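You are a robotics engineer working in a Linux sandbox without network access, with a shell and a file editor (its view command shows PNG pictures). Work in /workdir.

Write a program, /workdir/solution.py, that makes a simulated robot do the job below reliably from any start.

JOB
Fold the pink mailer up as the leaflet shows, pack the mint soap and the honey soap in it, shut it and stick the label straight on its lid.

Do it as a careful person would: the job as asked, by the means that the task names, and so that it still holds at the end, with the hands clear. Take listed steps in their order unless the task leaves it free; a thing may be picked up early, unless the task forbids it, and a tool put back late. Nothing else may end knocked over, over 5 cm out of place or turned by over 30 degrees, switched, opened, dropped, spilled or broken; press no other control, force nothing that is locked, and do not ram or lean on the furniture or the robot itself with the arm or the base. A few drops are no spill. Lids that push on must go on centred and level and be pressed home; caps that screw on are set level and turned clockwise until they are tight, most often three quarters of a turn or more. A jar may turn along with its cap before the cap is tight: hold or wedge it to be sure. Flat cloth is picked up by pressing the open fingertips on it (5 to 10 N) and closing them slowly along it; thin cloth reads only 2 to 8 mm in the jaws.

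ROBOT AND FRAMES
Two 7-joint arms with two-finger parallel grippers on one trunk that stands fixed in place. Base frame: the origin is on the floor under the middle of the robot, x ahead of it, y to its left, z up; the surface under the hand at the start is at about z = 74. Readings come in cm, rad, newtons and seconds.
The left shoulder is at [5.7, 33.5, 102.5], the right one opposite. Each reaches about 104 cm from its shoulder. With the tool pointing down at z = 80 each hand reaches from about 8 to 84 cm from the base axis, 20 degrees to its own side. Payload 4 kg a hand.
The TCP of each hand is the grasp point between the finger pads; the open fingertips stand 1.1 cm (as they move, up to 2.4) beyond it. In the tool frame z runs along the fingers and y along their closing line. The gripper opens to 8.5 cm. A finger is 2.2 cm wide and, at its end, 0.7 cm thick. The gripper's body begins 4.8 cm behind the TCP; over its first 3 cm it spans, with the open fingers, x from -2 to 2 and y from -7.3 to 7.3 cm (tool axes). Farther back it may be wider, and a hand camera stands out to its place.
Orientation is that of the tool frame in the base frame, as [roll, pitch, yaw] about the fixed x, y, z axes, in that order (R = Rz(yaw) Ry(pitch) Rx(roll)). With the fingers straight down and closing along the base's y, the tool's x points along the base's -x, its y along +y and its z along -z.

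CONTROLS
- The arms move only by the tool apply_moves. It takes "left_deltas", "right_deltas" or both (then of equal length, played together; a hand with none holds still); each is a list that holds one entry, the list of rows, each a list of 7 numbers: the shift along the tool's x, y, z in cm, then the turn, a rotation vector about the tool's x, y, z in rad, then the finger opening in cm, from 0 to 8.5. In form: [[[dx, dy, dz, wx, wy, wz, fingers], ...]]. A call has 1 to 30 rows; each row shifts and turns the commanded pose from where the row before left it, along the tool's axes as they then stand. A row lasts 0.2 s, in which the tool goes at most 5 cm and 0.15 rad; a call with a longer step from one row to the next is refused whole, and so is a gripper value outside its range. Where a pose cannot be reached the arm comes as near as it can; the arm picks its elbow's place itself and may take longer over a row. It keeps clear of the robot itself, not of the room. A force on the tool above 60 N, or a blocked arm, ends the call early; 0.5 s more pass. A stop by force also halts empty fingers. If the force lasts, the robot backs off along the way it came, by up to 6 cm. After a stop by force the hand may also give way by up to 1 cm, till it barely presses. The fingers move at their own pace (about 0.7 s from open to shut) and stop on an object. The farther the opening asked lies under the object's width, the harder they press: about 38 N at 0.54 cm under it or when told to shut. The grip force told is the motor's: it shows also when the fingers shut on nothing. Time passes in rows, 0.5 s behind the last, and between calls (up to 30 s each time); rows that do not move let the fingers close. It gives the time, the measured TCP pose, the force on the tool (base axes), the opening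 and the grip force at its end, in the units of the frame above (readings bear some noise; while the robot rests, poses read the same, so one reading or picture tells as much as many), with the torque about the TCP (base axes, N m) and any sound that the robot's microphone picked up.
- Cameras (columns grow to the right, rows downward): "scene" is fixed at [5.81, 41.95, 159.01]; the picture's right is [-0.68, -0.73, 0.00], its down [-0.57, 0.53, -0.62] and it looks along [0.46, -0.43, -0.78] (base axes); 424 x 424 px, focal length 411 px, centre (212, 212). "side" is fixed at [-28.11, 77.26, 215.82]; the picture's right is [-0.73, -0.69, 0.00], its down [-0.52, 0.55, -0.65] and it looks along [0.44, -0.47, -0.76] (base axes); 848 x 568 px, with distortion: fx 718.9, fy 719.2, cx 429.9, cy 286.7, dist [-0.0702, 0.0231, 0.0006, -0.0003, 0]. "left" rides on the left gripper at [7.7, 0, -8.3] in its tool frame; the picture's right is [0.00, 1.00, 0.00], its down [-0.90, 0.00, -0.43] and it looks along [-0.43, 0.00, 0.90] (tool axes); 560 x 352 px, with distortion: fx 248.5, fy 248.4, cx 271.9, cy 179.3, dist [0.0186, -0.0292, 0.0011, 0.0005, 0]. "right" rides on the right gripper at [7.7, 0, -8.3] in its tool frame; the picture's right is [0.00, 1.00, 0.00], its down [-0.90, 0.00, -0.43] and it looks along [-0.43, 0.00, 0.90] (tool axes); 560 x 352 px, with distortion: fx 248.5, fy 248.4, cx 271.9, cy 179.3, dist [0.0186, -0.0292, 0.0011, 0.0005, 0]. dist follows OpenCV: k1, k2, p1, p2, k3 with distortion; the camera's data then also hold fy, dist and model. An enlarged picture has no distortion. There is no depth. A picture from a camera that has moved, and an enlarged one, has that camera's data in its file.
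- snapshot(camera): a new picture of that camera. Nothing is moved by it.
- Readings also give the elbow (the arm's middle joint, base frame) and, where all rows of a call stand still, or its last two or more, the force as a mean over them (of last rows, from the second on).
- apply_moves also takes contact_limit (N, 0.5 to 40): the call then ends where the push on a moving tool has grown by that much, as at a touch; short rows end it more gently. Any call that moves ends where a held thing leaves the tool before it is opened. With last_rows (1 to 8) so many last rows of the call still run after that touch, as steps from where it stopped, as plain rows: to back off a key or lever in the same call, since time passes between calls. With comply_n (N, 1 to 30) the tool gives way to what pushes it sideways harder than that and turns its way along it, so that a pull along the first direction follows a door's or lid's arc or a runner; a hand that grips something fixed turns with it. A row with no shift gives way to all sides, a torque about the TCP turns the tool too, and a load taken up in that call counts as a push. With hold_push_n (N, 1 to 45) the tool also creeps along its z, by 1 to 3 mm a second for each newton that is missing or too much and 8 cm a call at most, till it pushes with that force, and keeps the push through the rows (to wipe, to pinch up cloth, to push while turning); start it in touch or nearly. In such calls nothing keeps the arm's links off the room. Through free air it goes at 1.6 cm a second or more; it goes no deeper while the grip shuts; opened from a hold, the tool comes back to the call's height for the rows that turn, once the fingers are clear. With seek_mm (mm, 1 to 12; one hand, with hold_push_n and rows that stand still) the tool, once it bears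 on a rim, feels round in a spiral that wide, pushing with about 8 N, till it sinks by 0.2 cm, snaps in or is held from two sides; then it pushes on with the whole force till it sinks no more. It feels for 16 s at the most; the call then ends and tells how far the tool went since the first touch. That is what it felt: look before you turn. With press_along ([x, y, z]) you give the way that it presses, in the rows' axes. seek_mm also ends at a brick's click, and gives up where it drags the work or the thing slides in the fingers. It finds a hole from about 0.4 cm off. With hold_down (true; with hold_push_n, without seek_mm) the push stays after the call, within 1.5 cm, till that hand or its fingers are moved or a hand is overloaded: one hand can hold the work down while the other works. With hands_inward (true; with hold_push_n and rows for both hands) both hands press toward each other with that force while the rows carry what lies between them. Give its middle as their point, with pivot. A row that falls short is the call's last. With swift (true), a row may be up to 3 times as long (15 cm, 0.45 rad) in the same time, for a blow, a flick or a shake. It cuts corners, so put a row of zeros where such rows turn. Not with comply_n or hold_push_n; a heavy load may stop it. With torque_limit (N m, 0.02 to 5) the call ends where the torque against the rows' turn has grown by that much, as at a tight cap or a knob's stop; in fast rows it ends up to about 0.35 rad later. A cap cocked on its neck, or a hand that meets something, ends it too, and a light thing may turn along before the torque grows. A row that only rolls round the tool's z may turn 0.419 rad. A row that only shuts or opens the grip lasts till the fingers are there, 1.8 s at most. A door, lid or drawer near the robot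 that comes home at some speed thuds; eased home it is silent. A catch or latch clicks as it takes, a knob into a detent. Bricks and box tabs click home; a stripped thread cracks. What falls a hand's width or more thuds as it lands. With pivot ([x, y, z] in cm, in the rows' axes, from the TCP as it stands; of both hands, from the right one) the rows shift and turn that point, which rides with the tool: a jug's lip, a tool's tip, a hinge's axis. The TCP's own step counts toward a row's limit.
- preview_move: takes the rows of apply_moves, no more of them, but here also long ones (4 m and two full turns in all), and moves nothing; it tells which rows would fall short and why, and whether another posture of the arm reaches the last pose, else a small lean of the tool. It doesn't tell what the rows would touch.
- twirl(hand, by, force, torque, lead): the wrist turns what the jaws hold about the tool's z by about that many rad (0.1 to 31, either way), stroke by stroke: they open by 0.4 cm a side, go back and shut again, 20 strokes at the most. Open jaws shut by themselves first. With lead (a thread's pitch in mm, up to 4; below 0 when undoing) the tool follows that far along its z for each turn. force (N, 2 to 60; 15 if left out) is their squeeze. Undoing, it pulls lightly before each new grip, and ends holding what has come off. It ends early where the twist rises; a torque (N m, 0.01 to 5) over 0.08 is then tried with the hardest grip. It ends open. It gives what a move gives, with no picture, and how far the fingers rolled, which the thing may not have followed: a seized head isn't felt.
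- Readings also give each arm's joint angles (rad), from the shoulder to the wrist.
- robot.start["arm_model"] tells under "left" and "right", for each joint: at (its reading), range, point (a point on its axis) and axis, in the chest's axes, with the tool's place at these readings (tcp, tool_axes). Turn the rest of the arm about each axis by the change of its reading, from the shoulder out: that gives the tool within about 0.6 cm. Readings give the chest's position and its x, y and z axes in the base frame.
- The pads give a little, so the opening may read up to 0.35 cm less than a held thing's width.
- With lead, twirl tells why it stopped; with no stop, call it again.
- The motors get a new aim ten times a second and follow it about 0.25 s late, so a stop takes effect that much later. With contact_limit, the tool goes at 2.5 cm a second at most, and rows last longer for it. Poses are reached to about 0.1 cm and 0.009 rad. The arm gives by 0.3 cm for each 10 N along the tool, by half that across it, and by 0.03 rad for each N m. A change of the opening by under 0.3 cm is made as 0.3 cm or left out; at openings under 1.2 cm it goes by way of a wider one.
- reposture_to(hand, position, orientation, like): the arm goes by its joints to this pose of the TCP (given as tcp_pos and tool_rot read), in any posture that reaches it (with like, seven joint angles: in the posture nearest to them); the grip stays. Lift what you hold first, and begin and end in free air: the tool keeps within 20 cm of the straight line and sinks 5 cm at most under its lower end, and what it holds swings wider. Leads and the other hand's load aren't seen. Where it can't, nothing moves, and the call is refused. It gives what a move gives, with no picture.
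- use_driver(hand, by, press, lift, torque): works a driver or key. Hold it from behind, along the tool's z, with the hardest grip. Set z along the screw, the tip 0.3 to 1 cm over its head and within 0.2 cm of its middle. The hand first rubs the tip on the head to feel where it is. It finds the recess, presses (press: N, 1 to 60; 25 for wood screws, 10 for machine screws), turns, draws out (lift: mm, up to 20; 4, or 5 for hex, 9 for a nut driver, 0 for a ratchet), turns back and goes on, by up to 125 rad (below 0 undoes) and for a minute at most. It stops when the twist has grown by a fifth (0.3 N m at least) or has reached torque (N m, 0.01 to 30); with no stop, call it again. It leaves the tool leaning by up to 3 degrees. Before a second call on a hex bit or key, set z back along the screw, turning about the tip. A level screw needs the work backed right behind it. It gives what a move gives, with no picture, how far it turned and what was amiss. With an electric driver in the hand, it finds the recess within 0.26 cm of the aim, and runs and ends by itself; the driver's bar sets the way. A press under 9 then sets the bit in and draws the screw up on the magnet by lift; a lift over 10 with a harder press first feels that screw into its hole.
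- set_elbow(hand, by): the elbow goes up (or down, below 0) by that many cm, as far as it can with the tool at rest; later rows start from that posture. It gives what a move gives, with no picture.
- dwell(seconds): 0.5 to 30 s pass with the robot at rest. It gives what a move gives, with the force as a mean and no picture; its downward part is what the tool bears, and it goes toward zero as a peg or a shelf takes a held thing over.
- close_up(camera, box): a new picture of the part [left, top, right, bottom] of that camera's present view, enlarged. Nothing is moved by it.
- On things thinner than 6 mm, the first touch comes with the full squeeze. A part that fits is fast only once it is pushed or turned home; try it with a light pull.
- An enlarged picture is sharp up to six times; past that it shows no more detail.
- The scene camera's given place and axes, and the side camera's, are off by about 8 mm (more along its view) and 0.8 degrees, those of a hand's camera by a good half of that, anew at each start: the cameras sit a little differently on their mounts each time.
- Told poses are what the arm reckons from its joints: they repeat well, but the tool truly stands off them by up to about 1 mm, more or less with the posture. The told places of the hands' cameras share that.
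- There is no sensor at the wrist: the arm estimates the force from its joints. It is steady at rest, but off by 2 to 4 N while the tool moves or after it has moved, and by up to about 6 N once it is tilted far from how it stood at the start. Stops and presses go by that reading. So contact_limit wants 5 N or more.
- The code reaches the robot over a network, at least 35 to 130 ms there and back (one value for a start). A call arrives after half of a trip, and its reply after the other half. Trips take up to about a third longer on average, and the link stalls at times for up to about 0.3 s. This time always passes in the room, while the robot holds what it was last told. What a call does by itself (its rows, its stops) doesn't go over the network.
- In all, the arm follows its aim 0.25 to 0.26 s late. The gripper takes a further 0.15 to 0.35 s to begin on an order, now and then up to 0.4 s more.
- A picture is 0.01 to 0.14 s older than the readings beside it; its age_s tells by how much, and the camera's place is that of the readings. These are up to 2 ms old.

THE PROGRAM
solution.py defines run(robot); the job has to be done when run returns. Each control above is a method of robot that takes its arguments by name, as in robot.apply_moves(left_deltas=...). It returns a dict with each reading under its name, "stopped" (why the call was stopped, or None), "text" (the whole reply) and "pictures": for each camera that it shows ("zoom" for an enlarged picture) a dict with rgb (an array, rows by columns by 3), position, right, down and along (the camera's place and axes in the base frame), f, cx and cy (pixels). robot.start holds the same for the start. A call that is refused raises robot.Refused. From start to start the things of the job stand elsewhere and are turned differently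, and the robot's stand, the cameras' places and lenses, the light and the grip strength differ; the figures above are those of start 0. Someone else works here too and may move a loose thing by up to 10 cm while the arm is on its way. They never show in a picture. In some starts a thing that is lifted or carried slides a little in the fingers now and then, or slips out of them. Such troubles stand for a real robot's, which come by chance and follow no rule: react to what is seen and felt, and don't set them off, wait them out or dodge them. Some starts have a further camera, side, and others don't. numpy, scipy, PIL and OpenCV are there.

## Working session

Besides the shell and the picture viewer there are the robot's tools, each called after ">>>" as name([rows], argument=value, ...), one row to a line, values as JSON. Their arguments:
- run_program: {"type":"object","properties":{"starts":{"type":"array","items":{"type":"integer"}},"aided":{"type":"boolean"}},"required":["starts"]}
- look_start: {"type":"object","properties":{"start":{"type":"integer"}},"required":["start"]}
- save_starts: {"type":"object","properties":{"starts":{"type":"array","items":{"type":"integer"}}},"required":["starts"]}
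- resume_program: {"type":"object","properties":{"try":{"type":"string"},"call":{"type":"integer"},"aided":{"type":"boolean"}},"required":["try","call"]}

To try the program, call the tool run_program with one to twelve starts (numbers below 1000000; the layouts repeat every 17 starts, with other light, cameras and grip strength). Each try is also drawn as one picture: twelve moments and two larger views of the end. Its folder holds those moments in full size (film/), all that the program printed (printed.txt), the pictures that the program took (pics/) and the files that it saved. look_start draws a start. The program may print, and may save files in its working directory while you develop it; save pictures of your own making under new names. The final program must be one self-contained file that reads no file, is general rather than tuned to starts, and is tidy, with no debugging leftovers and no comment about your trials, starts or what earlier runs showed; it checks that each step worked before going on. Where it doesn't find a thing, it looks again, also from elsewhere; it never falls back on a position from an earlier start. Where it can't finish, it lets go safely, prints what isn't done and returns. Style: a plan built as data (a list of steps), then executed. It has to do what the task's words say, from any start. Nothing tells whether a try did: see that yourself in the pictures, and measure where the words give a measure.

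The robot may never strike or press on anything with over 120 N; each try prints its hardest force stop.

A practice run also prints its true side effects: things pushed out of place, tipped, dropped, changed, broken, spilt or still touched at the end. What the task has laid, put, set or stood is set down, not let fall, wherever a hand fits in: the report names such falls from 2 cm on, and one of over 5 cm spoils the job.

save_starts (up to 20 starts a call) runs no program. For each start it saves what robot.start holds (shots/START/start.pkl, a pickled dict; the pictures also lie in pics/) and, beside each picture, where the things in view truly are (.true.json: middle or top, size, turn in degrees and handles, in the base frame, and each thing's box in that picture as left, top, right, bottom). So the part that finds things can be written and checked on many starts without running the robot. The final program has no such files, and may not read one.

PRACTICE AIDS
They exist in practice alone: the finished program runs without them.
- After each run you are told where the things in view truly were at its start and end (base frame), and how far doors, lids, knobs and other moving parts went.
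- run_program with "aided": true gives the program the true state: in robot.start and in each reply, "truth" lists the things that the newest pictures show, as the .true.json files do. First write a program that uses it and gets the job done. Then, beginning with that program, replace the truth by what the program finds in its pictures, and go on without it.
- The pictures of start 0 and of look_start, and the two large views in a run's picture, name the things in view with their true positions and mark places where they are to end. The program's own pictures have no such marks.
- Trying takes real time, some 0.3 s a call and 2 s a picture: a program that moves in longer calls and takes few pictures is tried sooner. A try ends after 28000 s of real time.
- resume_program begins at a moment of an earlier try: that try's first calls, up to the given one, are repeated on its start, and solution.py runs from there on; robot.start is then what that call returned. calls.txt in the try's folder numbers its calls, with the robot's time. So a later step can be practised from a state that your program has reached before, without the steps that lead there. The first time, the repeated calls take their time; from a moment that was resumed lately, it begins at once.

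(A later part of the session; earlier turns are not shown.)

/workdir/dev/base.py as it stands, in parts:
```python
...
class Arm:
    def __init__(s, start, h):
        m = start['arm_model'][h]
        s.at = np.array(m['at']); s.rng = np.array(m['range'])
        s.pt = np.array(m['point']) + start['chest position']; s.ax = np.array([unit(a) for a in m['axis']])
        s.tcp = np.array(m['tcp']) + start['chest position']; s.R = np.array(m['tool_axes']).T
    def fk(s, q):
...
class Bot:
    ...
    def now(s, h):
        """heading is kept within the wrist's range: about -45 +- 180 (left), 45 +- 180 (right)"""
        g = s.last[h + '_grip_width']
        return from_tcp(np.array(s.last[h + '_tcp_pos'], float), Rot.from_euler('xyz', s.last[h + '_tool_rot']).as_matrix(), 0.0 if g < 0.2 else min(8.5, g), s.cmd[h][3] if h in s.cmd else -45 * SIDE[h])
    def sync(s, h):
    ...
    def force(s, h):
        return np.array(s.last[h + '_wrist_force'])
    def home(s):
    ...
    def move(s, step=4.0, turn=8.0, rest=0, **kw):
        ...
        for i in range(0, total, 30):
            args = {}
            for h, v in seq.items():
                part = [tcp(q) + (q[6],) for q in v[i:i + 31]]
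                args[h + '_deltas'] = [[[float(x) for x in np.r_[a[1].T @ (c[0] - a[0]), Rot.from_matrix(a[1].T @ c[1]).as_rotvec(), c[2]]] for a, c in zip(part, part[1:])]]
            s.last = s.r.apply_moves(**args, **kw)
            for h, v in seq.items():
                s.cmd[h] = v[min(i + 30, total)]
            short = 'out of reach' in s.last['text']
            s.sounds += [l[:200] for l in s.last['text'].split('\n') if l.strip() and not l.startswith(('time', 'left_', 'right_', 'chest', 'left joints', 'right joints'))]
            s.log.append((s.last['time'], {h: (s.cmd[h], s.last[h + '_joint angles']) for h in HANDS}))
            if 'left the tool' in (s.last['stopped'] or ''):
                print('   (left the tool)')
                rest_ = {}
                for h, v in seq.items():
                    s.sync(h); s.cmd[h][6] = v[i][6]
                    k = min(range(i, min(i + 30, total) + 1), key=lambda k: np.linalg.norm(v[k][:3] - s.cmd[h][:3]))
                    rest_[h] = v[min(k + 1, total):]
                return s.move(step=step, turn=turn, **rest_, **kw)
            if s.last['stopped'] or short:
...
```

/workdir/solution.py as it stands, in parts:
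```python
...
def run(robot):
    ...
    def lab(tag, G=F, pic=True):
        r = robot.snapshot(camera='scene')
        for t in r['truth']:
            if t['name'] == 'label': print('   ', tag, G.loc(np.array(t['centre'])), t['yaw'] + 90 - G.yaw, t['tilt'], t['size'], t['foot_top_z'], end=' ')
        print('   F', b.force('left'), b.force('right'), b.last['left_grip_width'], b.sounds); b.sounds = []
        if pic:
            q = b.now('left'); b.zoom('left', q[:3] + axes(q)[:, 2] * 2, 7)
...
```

```bash
mkdir -p /workdir/src && cd /workdir
cat > src/1_geometry.py <<'E'
"""Fold the pink mailer, pack both soaps, shut the lid and stick the label on it.

Lengths are in cm and angles in degrees. A side is +1 (left) or -1 (right).

A hand pose is the array [x, y, z, heading, lean x, lean y, opening]: the place of the fingertips,
the direction of the hand's camera side, and the way the wrist leans off the vertical.
The mailer's own frame sits under the middle of its floor, with X toward the lid and Y to the left.
"""
import math
from collections import namedtuple

import cv2
import numpy as np
from scipy.spatial.transform import Rotation

LEFT, RIGHT = 1, -1
BOTH = (LEFT, RIGHT)
NAME = {LEFT: 'left', RIGHT: 'right'}
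UP = np.array([0.0, 0.0, 1.0])


class Trouble(Exception):
    """A step cannot go on as it was planned."""


# ---------------------------------------------------------------- poses and frames

def sin(angle):
    return math.sin(math.radians(angle))


def cos(angle):
    return math.cos(math.radians(angle))


def wrap(angle, middle=0.0):
    return middle + (angle - middle + 180) % 360 - 180


def turn(vector):
    return Rotation.from_rotvec(vector, degrees=True).as_matrix()


def pose(x, y, z, heading, lean_x=0.0, lean_y=0.0, opening=0.0):
    return np.array([x, y, z, heading, lean_x, lean_y, opening], float)


def shifted(q, shift):
    return np.r_[q[:3] + shift, q[3:]]


def opened(q, opening):
    return np.r_[q[:6], opening]


def tool_axes(q):
    return turn([-q[5], q[4], 0]) @ turn(UP * q[3]) @ np.diag([1.0, -1.0, -1.0])


def offset(q, x=0.0, y=0.0, z=0.0):
    """The pose that has the point (x, y, z) of its tool axes where q has the middle of its fingertips."""
    return shifted(q, -tool_axes(q) @ [x, y, z])


def finger_length(opening):
    """How far the fingertips, which swing on their links, stand beyond the TCP."""
    return math.sqrt(5.75 ** 2 - (opening / 2 - 0.55) ** 2) - 3.32


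def to_tcp(q):
    axes = tool_axes(q)
    return q[:3] - axes[:, 2] * finger_length(q[6]), axes


def from_tcp(point, axes, opening, heading_near):
    up = -axes[:, 2]
    flat = max(math.hypot(up[0], up[1]), 1e-9)
    lean = math.degrees(math.atan2(flat, up[2])) * up[:2] / flat
    ahead = turn([-lean[1], lean[0], 0]).T @ axes[:, 0]
    heading = wrap(math.degrees(math.atan2(ahead[1], ahead[0])), heading_near)
    return np.r_[point - up * finger_length(opening), heading, lean, opening]


def swung(q, centre, vector):
    """The pose q turned about a point by a rotation vector."""
    point, axes = to_tcp(q)
    return from_tcp(centre + turn(vector) @ (point - centre), turn(vector) @ axes, q[6], q[3])


class Frame:
    """A level frame."""

    def __init__(self, x, y, z, yaw):
        self.origin = np.array([x, y, z], float)
        self.yaw = wrap(yaw)
        self.axes = turn(UP * yaw)

    def points(self, local):
        return self.origin + np.asarray(local, float) @ self.axes.T

    def local(self, points):
        return (points - self.origin) @ self.axes

    def pose(self, side, x, y, z, heading, lean_x=0.0, lean_y=0.0, opening=0.0):
        """A pose given in this frame as for the left hand, and mirrored for the right one."""
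        lean = self.axes[:2, :2] @ [lean_x, side * lean_y]
        return pose(*self.points([x, side * y, z]), side * heading + self.yaw, *lean, opening)

    def state(self):
        return dict(zip('xyz', self.origin), yaw=self.yaw)

    @staticmethod
    def of(state):
        return Frame(state['x'], state['y'], state['z'], state['yaw'])


# ---------------------------------------------------------------- the shapes of the things

CARD = 0.16
FRONT, BACK, LID, TUCK = -4.91, 4.9, 10.52, 20.06
EAR, OUTER, TOP, INNER, WING = 8.86, 9.09, 14.68, 15.16, 8.26
FRONT_EDGE, TUCK_EDGE, SIDE_EDGE = -10.46, 25.25, 20.7
BOX_HEIGHT = 5.72
SOAP_LENGTH, SOAP_WIDTH, SOAP_HEIGHT = 7.0, 4.8, 2.0
LABEL_LENGTH, LABEL_WIDTH, LABEL_HEIGHT = 7.0, 5.8, 7.5

Part = namedtuple('Part', 'colour corners parent hinge axis', defaults=(None, None, None))


def prism(outline, low, high):
    return np.array([(x, y, z) for z in (low, high) for x, y in outline], float)


def both_sides(half):
    return half + [(x, -y) for x, y in half[::-1]]


def oblong(x0, x1, width):
    return both_sides([(x0, width / 2), (x1, width / 2)])


def mailer_parts():
    """The panels as they lie in the flat blank, each after the one that it is hinged to."""
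    def panel(outline, parent=None, hinge=(0, 0), axis=(0, 0)):
        return Part('pink', prism(outline, 0, CARD), parent, np.r_[hinge, CARD / 2], np.r_[axis, 0.0])

    parts = {
        'floor': panel(oblong(FRONT, BACK, 2 * OUTER)),
        'front': panel(oblong(FRONT_EDGE, FRONT, 2 * EAR), 'floor', (FRONT, 0), (0, 1)),
        'back': panel(oblong(BACK, LID, 2 * EAR), 'floor', (BACK, 0), (0, -1)),
        'lid': panel(oblong(LID, TUCK, 2 * WING), 'back', (LID, 0), (0, -1)),
        'tuck': panel(both_sides([(TUCK, 7.9), (23.1, 7.9), (24.6, 7.25), (TUCK_EDGE, 5.7)]), 'lid', (TUCK, 0), (0, -1)),
    }
    ear = [(10.46, EAR), (10.2, 11.0), (8.85, 13.4), (5.15, 13.4), (5.15, EAR)]
    wing = [(10.72, WING), (10.82, 9.16), (11.17, 9.96), (11.77, 10.76), (12.52, 11.46), (13.52, 12.26),
            (14.72, 12.96), (17.87, 12.96), (19.67, WING)]
    for side, name in NAME.items():
        for flap, parent, crease, outline in (
                ('front ear', 'front', EAR, [(-x, y) for x, y in ear]),
                ('back ear', 'back', EAR, ear),
                ('outer', 'floor', OUTER, [(-5, OUTER), (-5, TOP), (5, TOP), (5, OUTER)]),
                ('top', name + ' outer', TOP, [(-4.85, TOP), (-4.85, INNER), (4.85, INNER), (4.85, TOP)]),
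                ('inner', name + ' top', INNER, [(-4.7, INNER), (-4.4, SIDE_EDGE), (4.4, SIDE_EDGE), (4.7, INNER)]),
                ('wing', 'lid', WING, wing)):
            parts[f'{name} {flap}'] = panel([(x, side * y) for x, y in outline], parent, (0, side * crease), (side, 0))
    return parts


def soap_parts(colour):
    return {'soap': Part(colour, prism(oblong(-SOAP_LENGTH / 2, SOAP_LENGTH / 2, SOAP_WIDTH), 0, SOAP_HEIGHT))}


MAILER = mailer_parts()
LABEL = {'label': Part('white', prism(oblong(-LABEL_LENGTH / 2, LABEL_LENGTH / 2, LABEL_WIDTH), -0.01, 0.01))}
STAND = {'foot': Part('dark', prism(oblong(-1.55, 8.45, 10), -LABEL_HEIGHT, 1.5 - LABEL_HEIGHT))}


def corners(parts, state):
    """Every part's corners in the base frame; the state holds x, y, z, yaw and the angles of folded hinges."""
    frame = Frame.of(state)
    placed = {None: (frame.axes, frame.origin)}
    for name, part in parts.items():
        axes, origin = placed[part.parent]
        if state.get(name):
            fold = turn(part.axis * state[name])
            axes, origin = axes @ fold, origin + axes @ (part.hinge - fold @ part.hinge)
        placed[name] = axes, origin
    return [part.corners @ placed[name][0].T + placed[name][1] for name, part in parts.items()]
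E
cat > src/2_sight.py <<'E'


# ---------------------------------------------------------------- pictures

def ramp(value, low, high):
    return np.clip((value - low) / (high - low), 0, 1)


def colour_maps(rgb):
    """For each colour, how surely a pixel shows a thing of that colour and how surely it shows what lies round it.

    Colours are told by their hue, after the wooden table has set the white balance.
    """
    smooth = cv2.GaussianBlur(rgb.astype(np.float32), (0, 0), 0.7)
    log = np.log(smooth + 1)
    red, blue, light = log[..., 0] - log[..., 1], log[..., 2] - log[..., 1], log[..., 1]
    clipped = ramp(smooth[..., 0], 246, 252)
    washed_out = clipped.mean() > 0.25
    table = (red - blue > 0.45) & (light > 3.9)
    light = light - (np.median(light[table]) if table.mean() > 0.02 else 4.8)
    if table.mean() > 0.02 and not washed_out:
        red, blue = red - np.median(red[table]) + 0.29, blue - np.median(blue[table]) - 0.38
    hue, strength = np.degrees(np.arctan2(blue, red)), np.hypot(red, blue)
    lit = ramp(light, -1.3, -0.9)
    reddish = lit * np.maximum(ramp(red, 0.08, 0.16), clipped * washed_out)
    pink = reddish * ramp(blue, -0.28, -0.04)
    honey = lit * ramp(hue, -62, -68) * ramp(hue, -104, -96) * ramp(strength, 0.2, 0.35) * (not washed_out)
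    mint = lit * ramp(hue, -100, -108) * ramp(hue, -165, -150) * ramp(strength, 0.1, 0.2)
    wood = (reddish - pink) * (1 - honey)
    pale = (1 - wood - pink) * ramp(light, -0.4, -0.1)
    white = ramp(strength, 0.22, 0.1) * (ramp(light, 0.0, 0.1) if washed_out else ramp(light, 0.0, 0.25))
    white = cv2.morphologyEx(white, cv2.MORPH_CLOSE, np.ones((5, 5)))
    return {'pink': (pink, wood), 'wood': (wood, 1 - wood), 'mint': (mint, wood + pink), 'honey': (honey, wood + pink),
            'pale': (pale, wood + pink), 'white': (white, 1 - white), 'dark': (ramp(light, -0.3, -0.6) * (1 - reddish), wood + pink)}


def sample(image, pixels, blend=cv2.INTER_LINEAR):
    """The image's values at a two-dimensional array of pixel positions; zero outside."""
    return cv2.remap(image.astype(np.float32), pixels.astype(np.float32), None, blend)


class View:
    """One picture with its camera."""

    def __init__(self, camera, picture):
        self.camera = camera
        self.origin = np.array(picture['position'], float)
        self.axes = np.array([picture[axis] for axis in ('right', 'down', 'along')], float).T
        self.focal = np.array([picture['f'], picture.get('fy', picture['f'])])
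        self.centre = np.array([picture['cx'], picture['cy']])
        self.lens = picture.get('dist')
        self.size = picture['rgb'].shape[:2]
        self.maps = colour_maps(picture['rgb'])

    def project(self, points, mounts):
        """Pixel positions of points; mounts holds how far each camera sits off its told place and axes."""
        error = [mounts.get((self.camera, index), 0.0) for index in range(6)]
        local = ((points - self.origin) @ self.axes - error[:3]) @ turn(error[3:])
        flat = local[..., :2] / np.maximum(local[..., 2:], 1.0)
        if self.lens is not None:
            k1, k2, p1, p2, k3 = self.lens
            x, y = np.clip(flat[..., 0], -1.5, 1.5), np.clip(flat[..., 1], -1.5, 1.5)
            r = np.minimum(x * x + y * y, 2.2)
            skew = np.stack([2 * p1 * x * y + p2 * (r + 2 * x * x), 2 * p2 * x * y + p1 * (r + 2 * y * y)], -1)
            flat = flat * (1 + r * (k1 + r * (k2 + r * k3)))[..., None] + skew
        return np.clip(self.centre + self.focal * flat, -3000, 3000)

    def votes(self, colour):
        own, other = self.maps[colour]
        return own - other

    def draw(self, solids, mounts, scale=1):
        """The mask that convex solids cover, and for each solid the corners on its outline."""
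        mask = np.zeros((self.size[0] * scale, self.size[1] * scale), np.uint8)
        pixels = np.split(self.project(np.vstack(solids), mounts), np.cumsum([len(solid) for solid in solids])[:-1])
        rims = [cv2.convexHull(part.astype(np.float32), returnPoints=False)[:, 0] for part in pixels]
        for part, rim in zip(pixels, rims):
            cv2.fillConvexPoly(mask, np.round(((part[rim] + 0.5) * scale - 0.5) * 16).astype(np.int32), 1, shift=4)
        return mask, rims

    def outline(self, solids, mounts):
        """Points along the solids' common outline, as weights on their corners, and the outward direction at each."""
        mask, rims = self.draw(solids, mounts, 2)
        points = np.vstack(solids)
        pixels = self.project(points, mounts)
        weights, normals = [np.zeros((0, len(points)))], [np.zeros((0, 2))]
        for rim, first in zip(rims, np.cumsum([0] + [len(solid) for solid in solids])):
            for a, b in zip(rim + first, np.roll(rim, -1) + first):
                along = pixels[b] - pixels[a]
                count = min(int(np.linalg.norm(along) / 4), 50)
                if count:
                    rows = np.zeros((count, len(points)))
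                    rows[:, b] = (np.arange(count) + 0.5) / count
                    rows[:, a] = 1 - rows[:, b]
                    weights.append(rows)
                    normals.append(np.tile([along[1], -along[0]] / np.linalg.norm(along), (count, 1)))
        weights, normals = np.vstack(weights), np.vstack(normals)
        if not len(weights):
            return weights, normals
        beyond = self.project(weights @ points, mounts)[:, None] + normals[:, None] * np.array([[1.2], [2.5], [4.0]])
        free = sample(1 - mask, beyond * 2 + 0.5, cv2.INTER_NEAREST).min(1) > 0
        return weights[free], normals[free]

    def edges(self, colour, pixels, normals, reach):
        """How far along each normal the colour's edge lies, how clear it is, and whether the picture tells anything there."""
        steps = np.arange(-reach - 3, reach + 3.1, 0.5)
        own, other = (sample(image, pixels[:, None] + normals[:, None] * steps[:, None]) for image in self.maps[colour])
        windows = [np.lib.stride_tricks.sliding_window_view(values, 13, 1) for values in (own, other)]
        clear = windows[0][..., :5].mean(2) * windows[1][..., -5:].mean(2)
        best = (clear * (1 - 0.3 * np.abs(steps[6:-6]) / reach)).argmax(1)
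        rows = np.arange(len(pixels))
        known = (windows[0] + windows[1])[:, clear.shape[1] // 2].mean(1) > 0.7
        share = (0.5 + (windows[0] - windows[1])[rows, best] / 2).sum(1)
        return steps[best] - 0.25 + share / 2, clear[rows, best], known


# ---------------------------------------------------------------- finding things in pictures

class Sight:
    """Fits the known shapes to pictures. It first learns from the flat blank how the hands' cameras are mounted."""

    def __init__(self):
        self.mounts = {}

    def search(self, views, parts, state, xs, ys, yaws):
        """The state, over a grid of places and turns, in which the parts lie best on their colours, and its score."""
        solids = corners(parts, dict(state, x=0, y=0, yaw=0))
        mixes = np.random.default_rng(0)
        places = np.array([(x, y, 0) for x in xs for y in ys])
        scores = np.zeros((len(yaws), len(places)))
        for solid, part in zip(solids, parts.values()):
            inside = mixes.dirichlet(np.full(len(solid), 0.15), max(6, 50 // len(parts))) @ solid
            for view in views:
                votes = view.votes(part.colour)
                for row, yaw in zip(scores, yaws):
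                    pixels = view.project(places[:, None] + inside @ turn(UP * yaw).T, self.mounts)
                    row += sample(votes, pixels).mean(1) / len(parts)
        row, column = np.unravel_index(scores.argmax(), scores.shape)
        return dict(state, x=places[column, 0], y=places[column, 1], yaw=yaws[row]), scores.max()

    def cover(self, views, parts, state):
        """How many pixels of their colour the parts cover, less those of the table."""
        colour = next(iter(parts.values())).colour
        solids = corners(parts, state)
        return sum(view.votes(colour)[view.draw(solids, self.mounts)[0] > 0].sum() for view in views)

    def fit(self, views, parts, colour, state, spreads, reaches=(12, 8, 5, 3, 3)):
        """Move the outline onto the colour's edges. Spreads names the free values and how far each may be off.

        Returns the new state and the share of the outline that lies on an edge.
        """
        state = {**self.mounts, **state}
        keys = list(spreads)
        spread = np.array([spreads[key] for key in keys])
        start = np.array([state.get(key, 0.0) for key in keys])
        values, agreement = start.copy(), 0.0
        for reach in reaches:
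            state.update(zip(keys, values))
            nudged = [{**state, key: state[key] + 0.01} for key in keys]
            solids = corners(parts, state)
            points, moved = np.vstack(solids), [np.vstack(corners(parts, other)) for other in nudged]
            normal_matrix, pull = np.diag(spread ** -2), (start - values) * spread ** -2
            hits = told = 0
            for view in views:
                weights, normals = view.outline(solids, state)
                if not len(weights):
                    continue
                pixels = view.project(weights @ points, state)
                gaps, clear, known = view.edges(colour, pixels, normals, reach)
                slopes = np.array([((view.project(weights @ there, other) - pixels) * normals).sum(1) / 0.01
                                   for there, other in zip(moved, nudged)])
                trust = ramp(clear, 0.2, 0.5) / (1 + (gaps / (0.3 * reach)) ** 2)
                normal_matrix += (slopes * trust) @ slopes.T
                pull += (slopes * trust) @ gaps
                hits += (known & (clear > 0.3) & (np.abs(gaps) < 2)).sum()
                told += known.sum()
            values = values + np.linalg.solve(normal_matrix, pull)
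            agreement = hits / max(told, 20)
        state.update(zip(keys, values))
        return state, agreement

    def calibrate(self, views, state):
        """Fit the flat blank, the table's height and the cameras' mounts together."""
        spreads = {(view.camera, index): 0.5 for view in views for index in range(6)}
        spreads.update(x=3.0, y=3.0, z=1.0, yaw=10.0)
        state, agreement = self.fit(views, MAILER, 'pink', state, spreads, (14, 10, 8, 5, 3, 3, 2))
        self.mounts = {key: state.pop(key) for key in list(state) if isinstance(key, tuple)}
        return state, agreement
E
cat > src/3_hands.py <<'E'


# ---------------------------------------------------------------- the arms

class Arm:
    """An arm's kinematics, to choose roomy postures and to tell what is in reach."""

    EASY = np.array([-0.2, 0.55, -0.8, 1.45, 0.4, 1.3, 2.45])

    def __init__(self, start, side):
        model = start['arm_model'][NAME[side]]
        chest, chest_axes = np.array(start['chest position']), np.array(start['chest axes'])
        self.side = side
        self.zero, self.limits = np.array(model['at']), np.array(model['range'])
        self.points = chest + np.array(model['point']) @ chest_axes
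        self.axes = np.array(model['axis']) @ chest_axes
        self.axes /= np.linalg.norm(self.axes, axis=1)[:, None]
        self.tcp = chest + np.array(model['tcp']) @ chest_axes
        self.tool = (np.array(model['tool_axes']) @ chest_axes).T
        self.shoulder = self.points[1]

    def forward(self, joints):
        rotation, shift, points, axes = np.eye(3), np.zeros(3), [], []
        turns = Rotation.from_rotvec(self.axes * (joints - self.zero)[:, None]).as_matrix()
        for point, axis, own in zip(self.points, self.axes, turns):
            points.append(rotation @ point + shift)
            axes.append(rotation @ axis)
            shift, rotation = shift + rotation @ (point - own @ point), rotation @ own
        return rotation @ self.tcp + shift, rotation @ self.tool, np.array(points), np.array(axes)

    def solve(self, q, joints):
        """Joint angles for the pose, found from the given ones on, and by how much they miss it."""
        goal, goal_axes = to_tcp(q)
        for round_ in range(20):
            tcp, tool, points, axes = self.forward(joints)
            error = np.r_[(goal - tcp) / 30, Rotation.from_matrix(goal_axes @ tool.T).as_rotvec()]
            slopes = np.vstack([np.cross(axes, tcp - points).T / 30, axes.T])
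            inverse = slopes.T @ np.linalg.inv(slopes @ slopes.T + 1e-3 * np.eye(6))
            change = inverse @ error
            if round_ < 12:
                change += (np.eye(7) - inverse @ slopes) @ ((self.EASY - joints) * [0.2, 0.2, 0.2, 0, 0.06, 0.06, 0])
            joints = joints + change * min(1, 0.4 / (np.abs(change).max() + 1e-9))
            joints = np.clip(joints, self.limits[:, 0] + 0.03, self.limits[:, 1] - 0.03)
        return joints, 30 * np.linalg.norm(error)

    def posture(self, q):
        """The posture that the arm comes to on a smooth way from its easy one to the pose."""
        easy, joints = pose(45, self.side * 28, 102, -90 * self.side, opening=q[6]), self.EASY
        for share in np.linspace(0, 1, 5):
            joints, miss = self.solve(easy + (q - easy) * share, joints)
        return joints, miss


class Hands:
    """Moves the hands along lists of poses and keeps what they were last told and what they read."""

    def __init__(self, robot):
        self.robot = robot
        self.reading = robot.start
        self.arms = {side: Arm(robot.start, side) for side in BOTH}
        self.aim = {side: self.measured(side, -45 * side) for side in BOTH}
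        self.heard = ''

    def width(self, side):
        return self.reading[NAME[side] + '_grip_width']

    def force(self, side):
        return np.array(self.reading[NAME[side] + '_wrist_force'])

    def measured(self, side, heading_near):
        axes = Rotation.from_euler('xyz', self.reading[NAME[side] + '_tool_rot']).as_matrix()
        return from_tcp(np.array(self.reading[NAME[side] + '_tcp_pos']), axes, np.clip(self.width(side), 0, 8.5), heading_near)

    def wait(self, seconds):
        self.reading = self.robot.dwell(seconds=seconds)

    def reposture(self, side, q):
        """Go through free air to a pose, in a roomy posture; the fingers stay as they are."""
        q = opened(q, self.aim[side][6])
        point, axes = to_tcp(q)
        try:
            self.reading = self.robot.reposture_to(hand=NAME[side], position=point.tolist(),
                                                   orientation=Rotation.from_matrix(axes).as_euler('xyz').tolist(),
                                                   like=self.arms[side].posture(q)[0].tolist())
        except self.robot.Refused:
            return self.move(side, q)
        self.aim[side] = q
        if self.reading['stopped']:
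            self.take_stock()
            raise Trouble(f'the {NAME[side]} arm was stopped: {self.reading["stopped"]}')

    def take_stock(self):
        """After a stop the hands aim at where they stand."""
        for side, aim in self.aim.items():
            self.aim[side] = opened(self.measured(side, aim[3]), aim[6])

    def rows(self, ways, step, most_turn):
        """The poses of each hand row by row, such that the hands pass their waypoints together."""
        rows = {side: [self.aim[side]] for side in ways}
        for index in range(max(len(way) for way in ways.values())):
            legs = {side: (rows[side][-1], way[min(index, len(way) - 1)]) for side, way in ways.items()}
            count = max(1, *(math.ceil(np.linalg.norm(b[:3] - a[:3]) / step - 1e-6) for a, b in legs.values()))
            while any(Rotation.from_matrix(tool_axes(u).T @ tool_axes(v)).magnitude() > math.radians(most_turn)
                      for a, b in legs.values() for u, v in zip(np.linspace(a, b, count + 1), np.linspace(a, b, count + 1)[1:])):
                count += 1 + count // 8
            for side, (a, b) in legs.items():
                rows[side].extend(np.linspace(a, b, count + 1)[1:])
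        return rows

    def move(self, side, way, other=None, step=4.0, most_turn=8.2, settle=0):
        """Move one hand, or both, through the poses, by at most step and most_turn a row; settle adds still rows."""
        ways = {hand: np.atleast_2d(poses) for hand, poses in ((side, way), (-side, other)) if poses is not None}
        rows = {hand: poses + poses[-1:] * settle for hand, poses in self.rows(ways, step, most_turn).items()}
        for first in range(0, len(rows[side]) - 1, 30):
            batch = {hand: poses[first:first + 31] for hand, poses in rows.items()}
            try:
                self.reading = self.robot.apply_moves(**{NAME[hand] + '_deltas': [self.deltas(poses)] for hand, poses in batch.items()})
            except self.robot.Refused as refusal:
                raise Trouble(f'a move was refused: {refusal}')
            self.heard += self.reading['text']
            self.aim.update({hand: poses[-1] for hand, poses in batch.items()})
            stop = self.reading['stopped'] or ('a pose is out of reach' if 'out of reach' in self.reading['text'] else None)
            if stop:
                self.take_stock()
                if 'left the tool' not in stop:
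                    raise Trouble(stop)
                passed = np.argmin([np.linalg.norm(q[:3] - self.aim[side][:3]) for q in batch[side]])
                rest = {hand: poses[min(first + passed + 1, len(poses) - 1):] for hand, poses in rows.items()}
                return self.move(side, rest[side], rest.get(-side), step, most_turn)

    @staticmethod
    def deltas(poses):
        tcps = [to_tcp(q) for q in poses]
        return [np.r_[axes.T @ (goal - point), Rotation.from_matrix(axes.T @ goal_axes).as_rotvec(), q[6]].tolist()
                for (point, axes), (goal, goal_axes), q in zip(tcps, tcps[1:], poses[1:])]

    def grip(self, side, opening, settle=2):
        self.move(side, opened(self.aim[side], opening), settle=settle)

    def lift(self, side, height, step=4.0):
        self.move(side, shifted(self.aim[side], UP * height), step=step)

    def back_off(self, side, distance):
        self.move(side, offset(self.aim[side], z=distance))
E
cat src/1_geometry.py src/2_sight.py src/3_hands.py > solution.py; cat >> solution.py <<'E'

def run(robot):
    h = Hands(robot)
    for side in BOTH:
        h.reposture(side, pose(42, side * 24, 106, -180 * side, 8, 15 * side))
    for k, (x, y, z, hd, lx, ly) in enumerate(((42, 24, 106, -180, 8, 15), (46, 22, 104, -90, 0, 38), (48, 22, 106, 0, -25, 12))):
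        h.move(1, pose(x, y, z, hd, lx, ly, 8.5), pose(x, -y, z, -hd, lx, -ly, 8.5), settle=2)
        for side in BOTH: robot.snapshot(camera=NAME[side])
        print(h.reading['time'], h.reading['left_joint angles'], h.reading['right_joint angles'])
E
```

```text
(no output)
```

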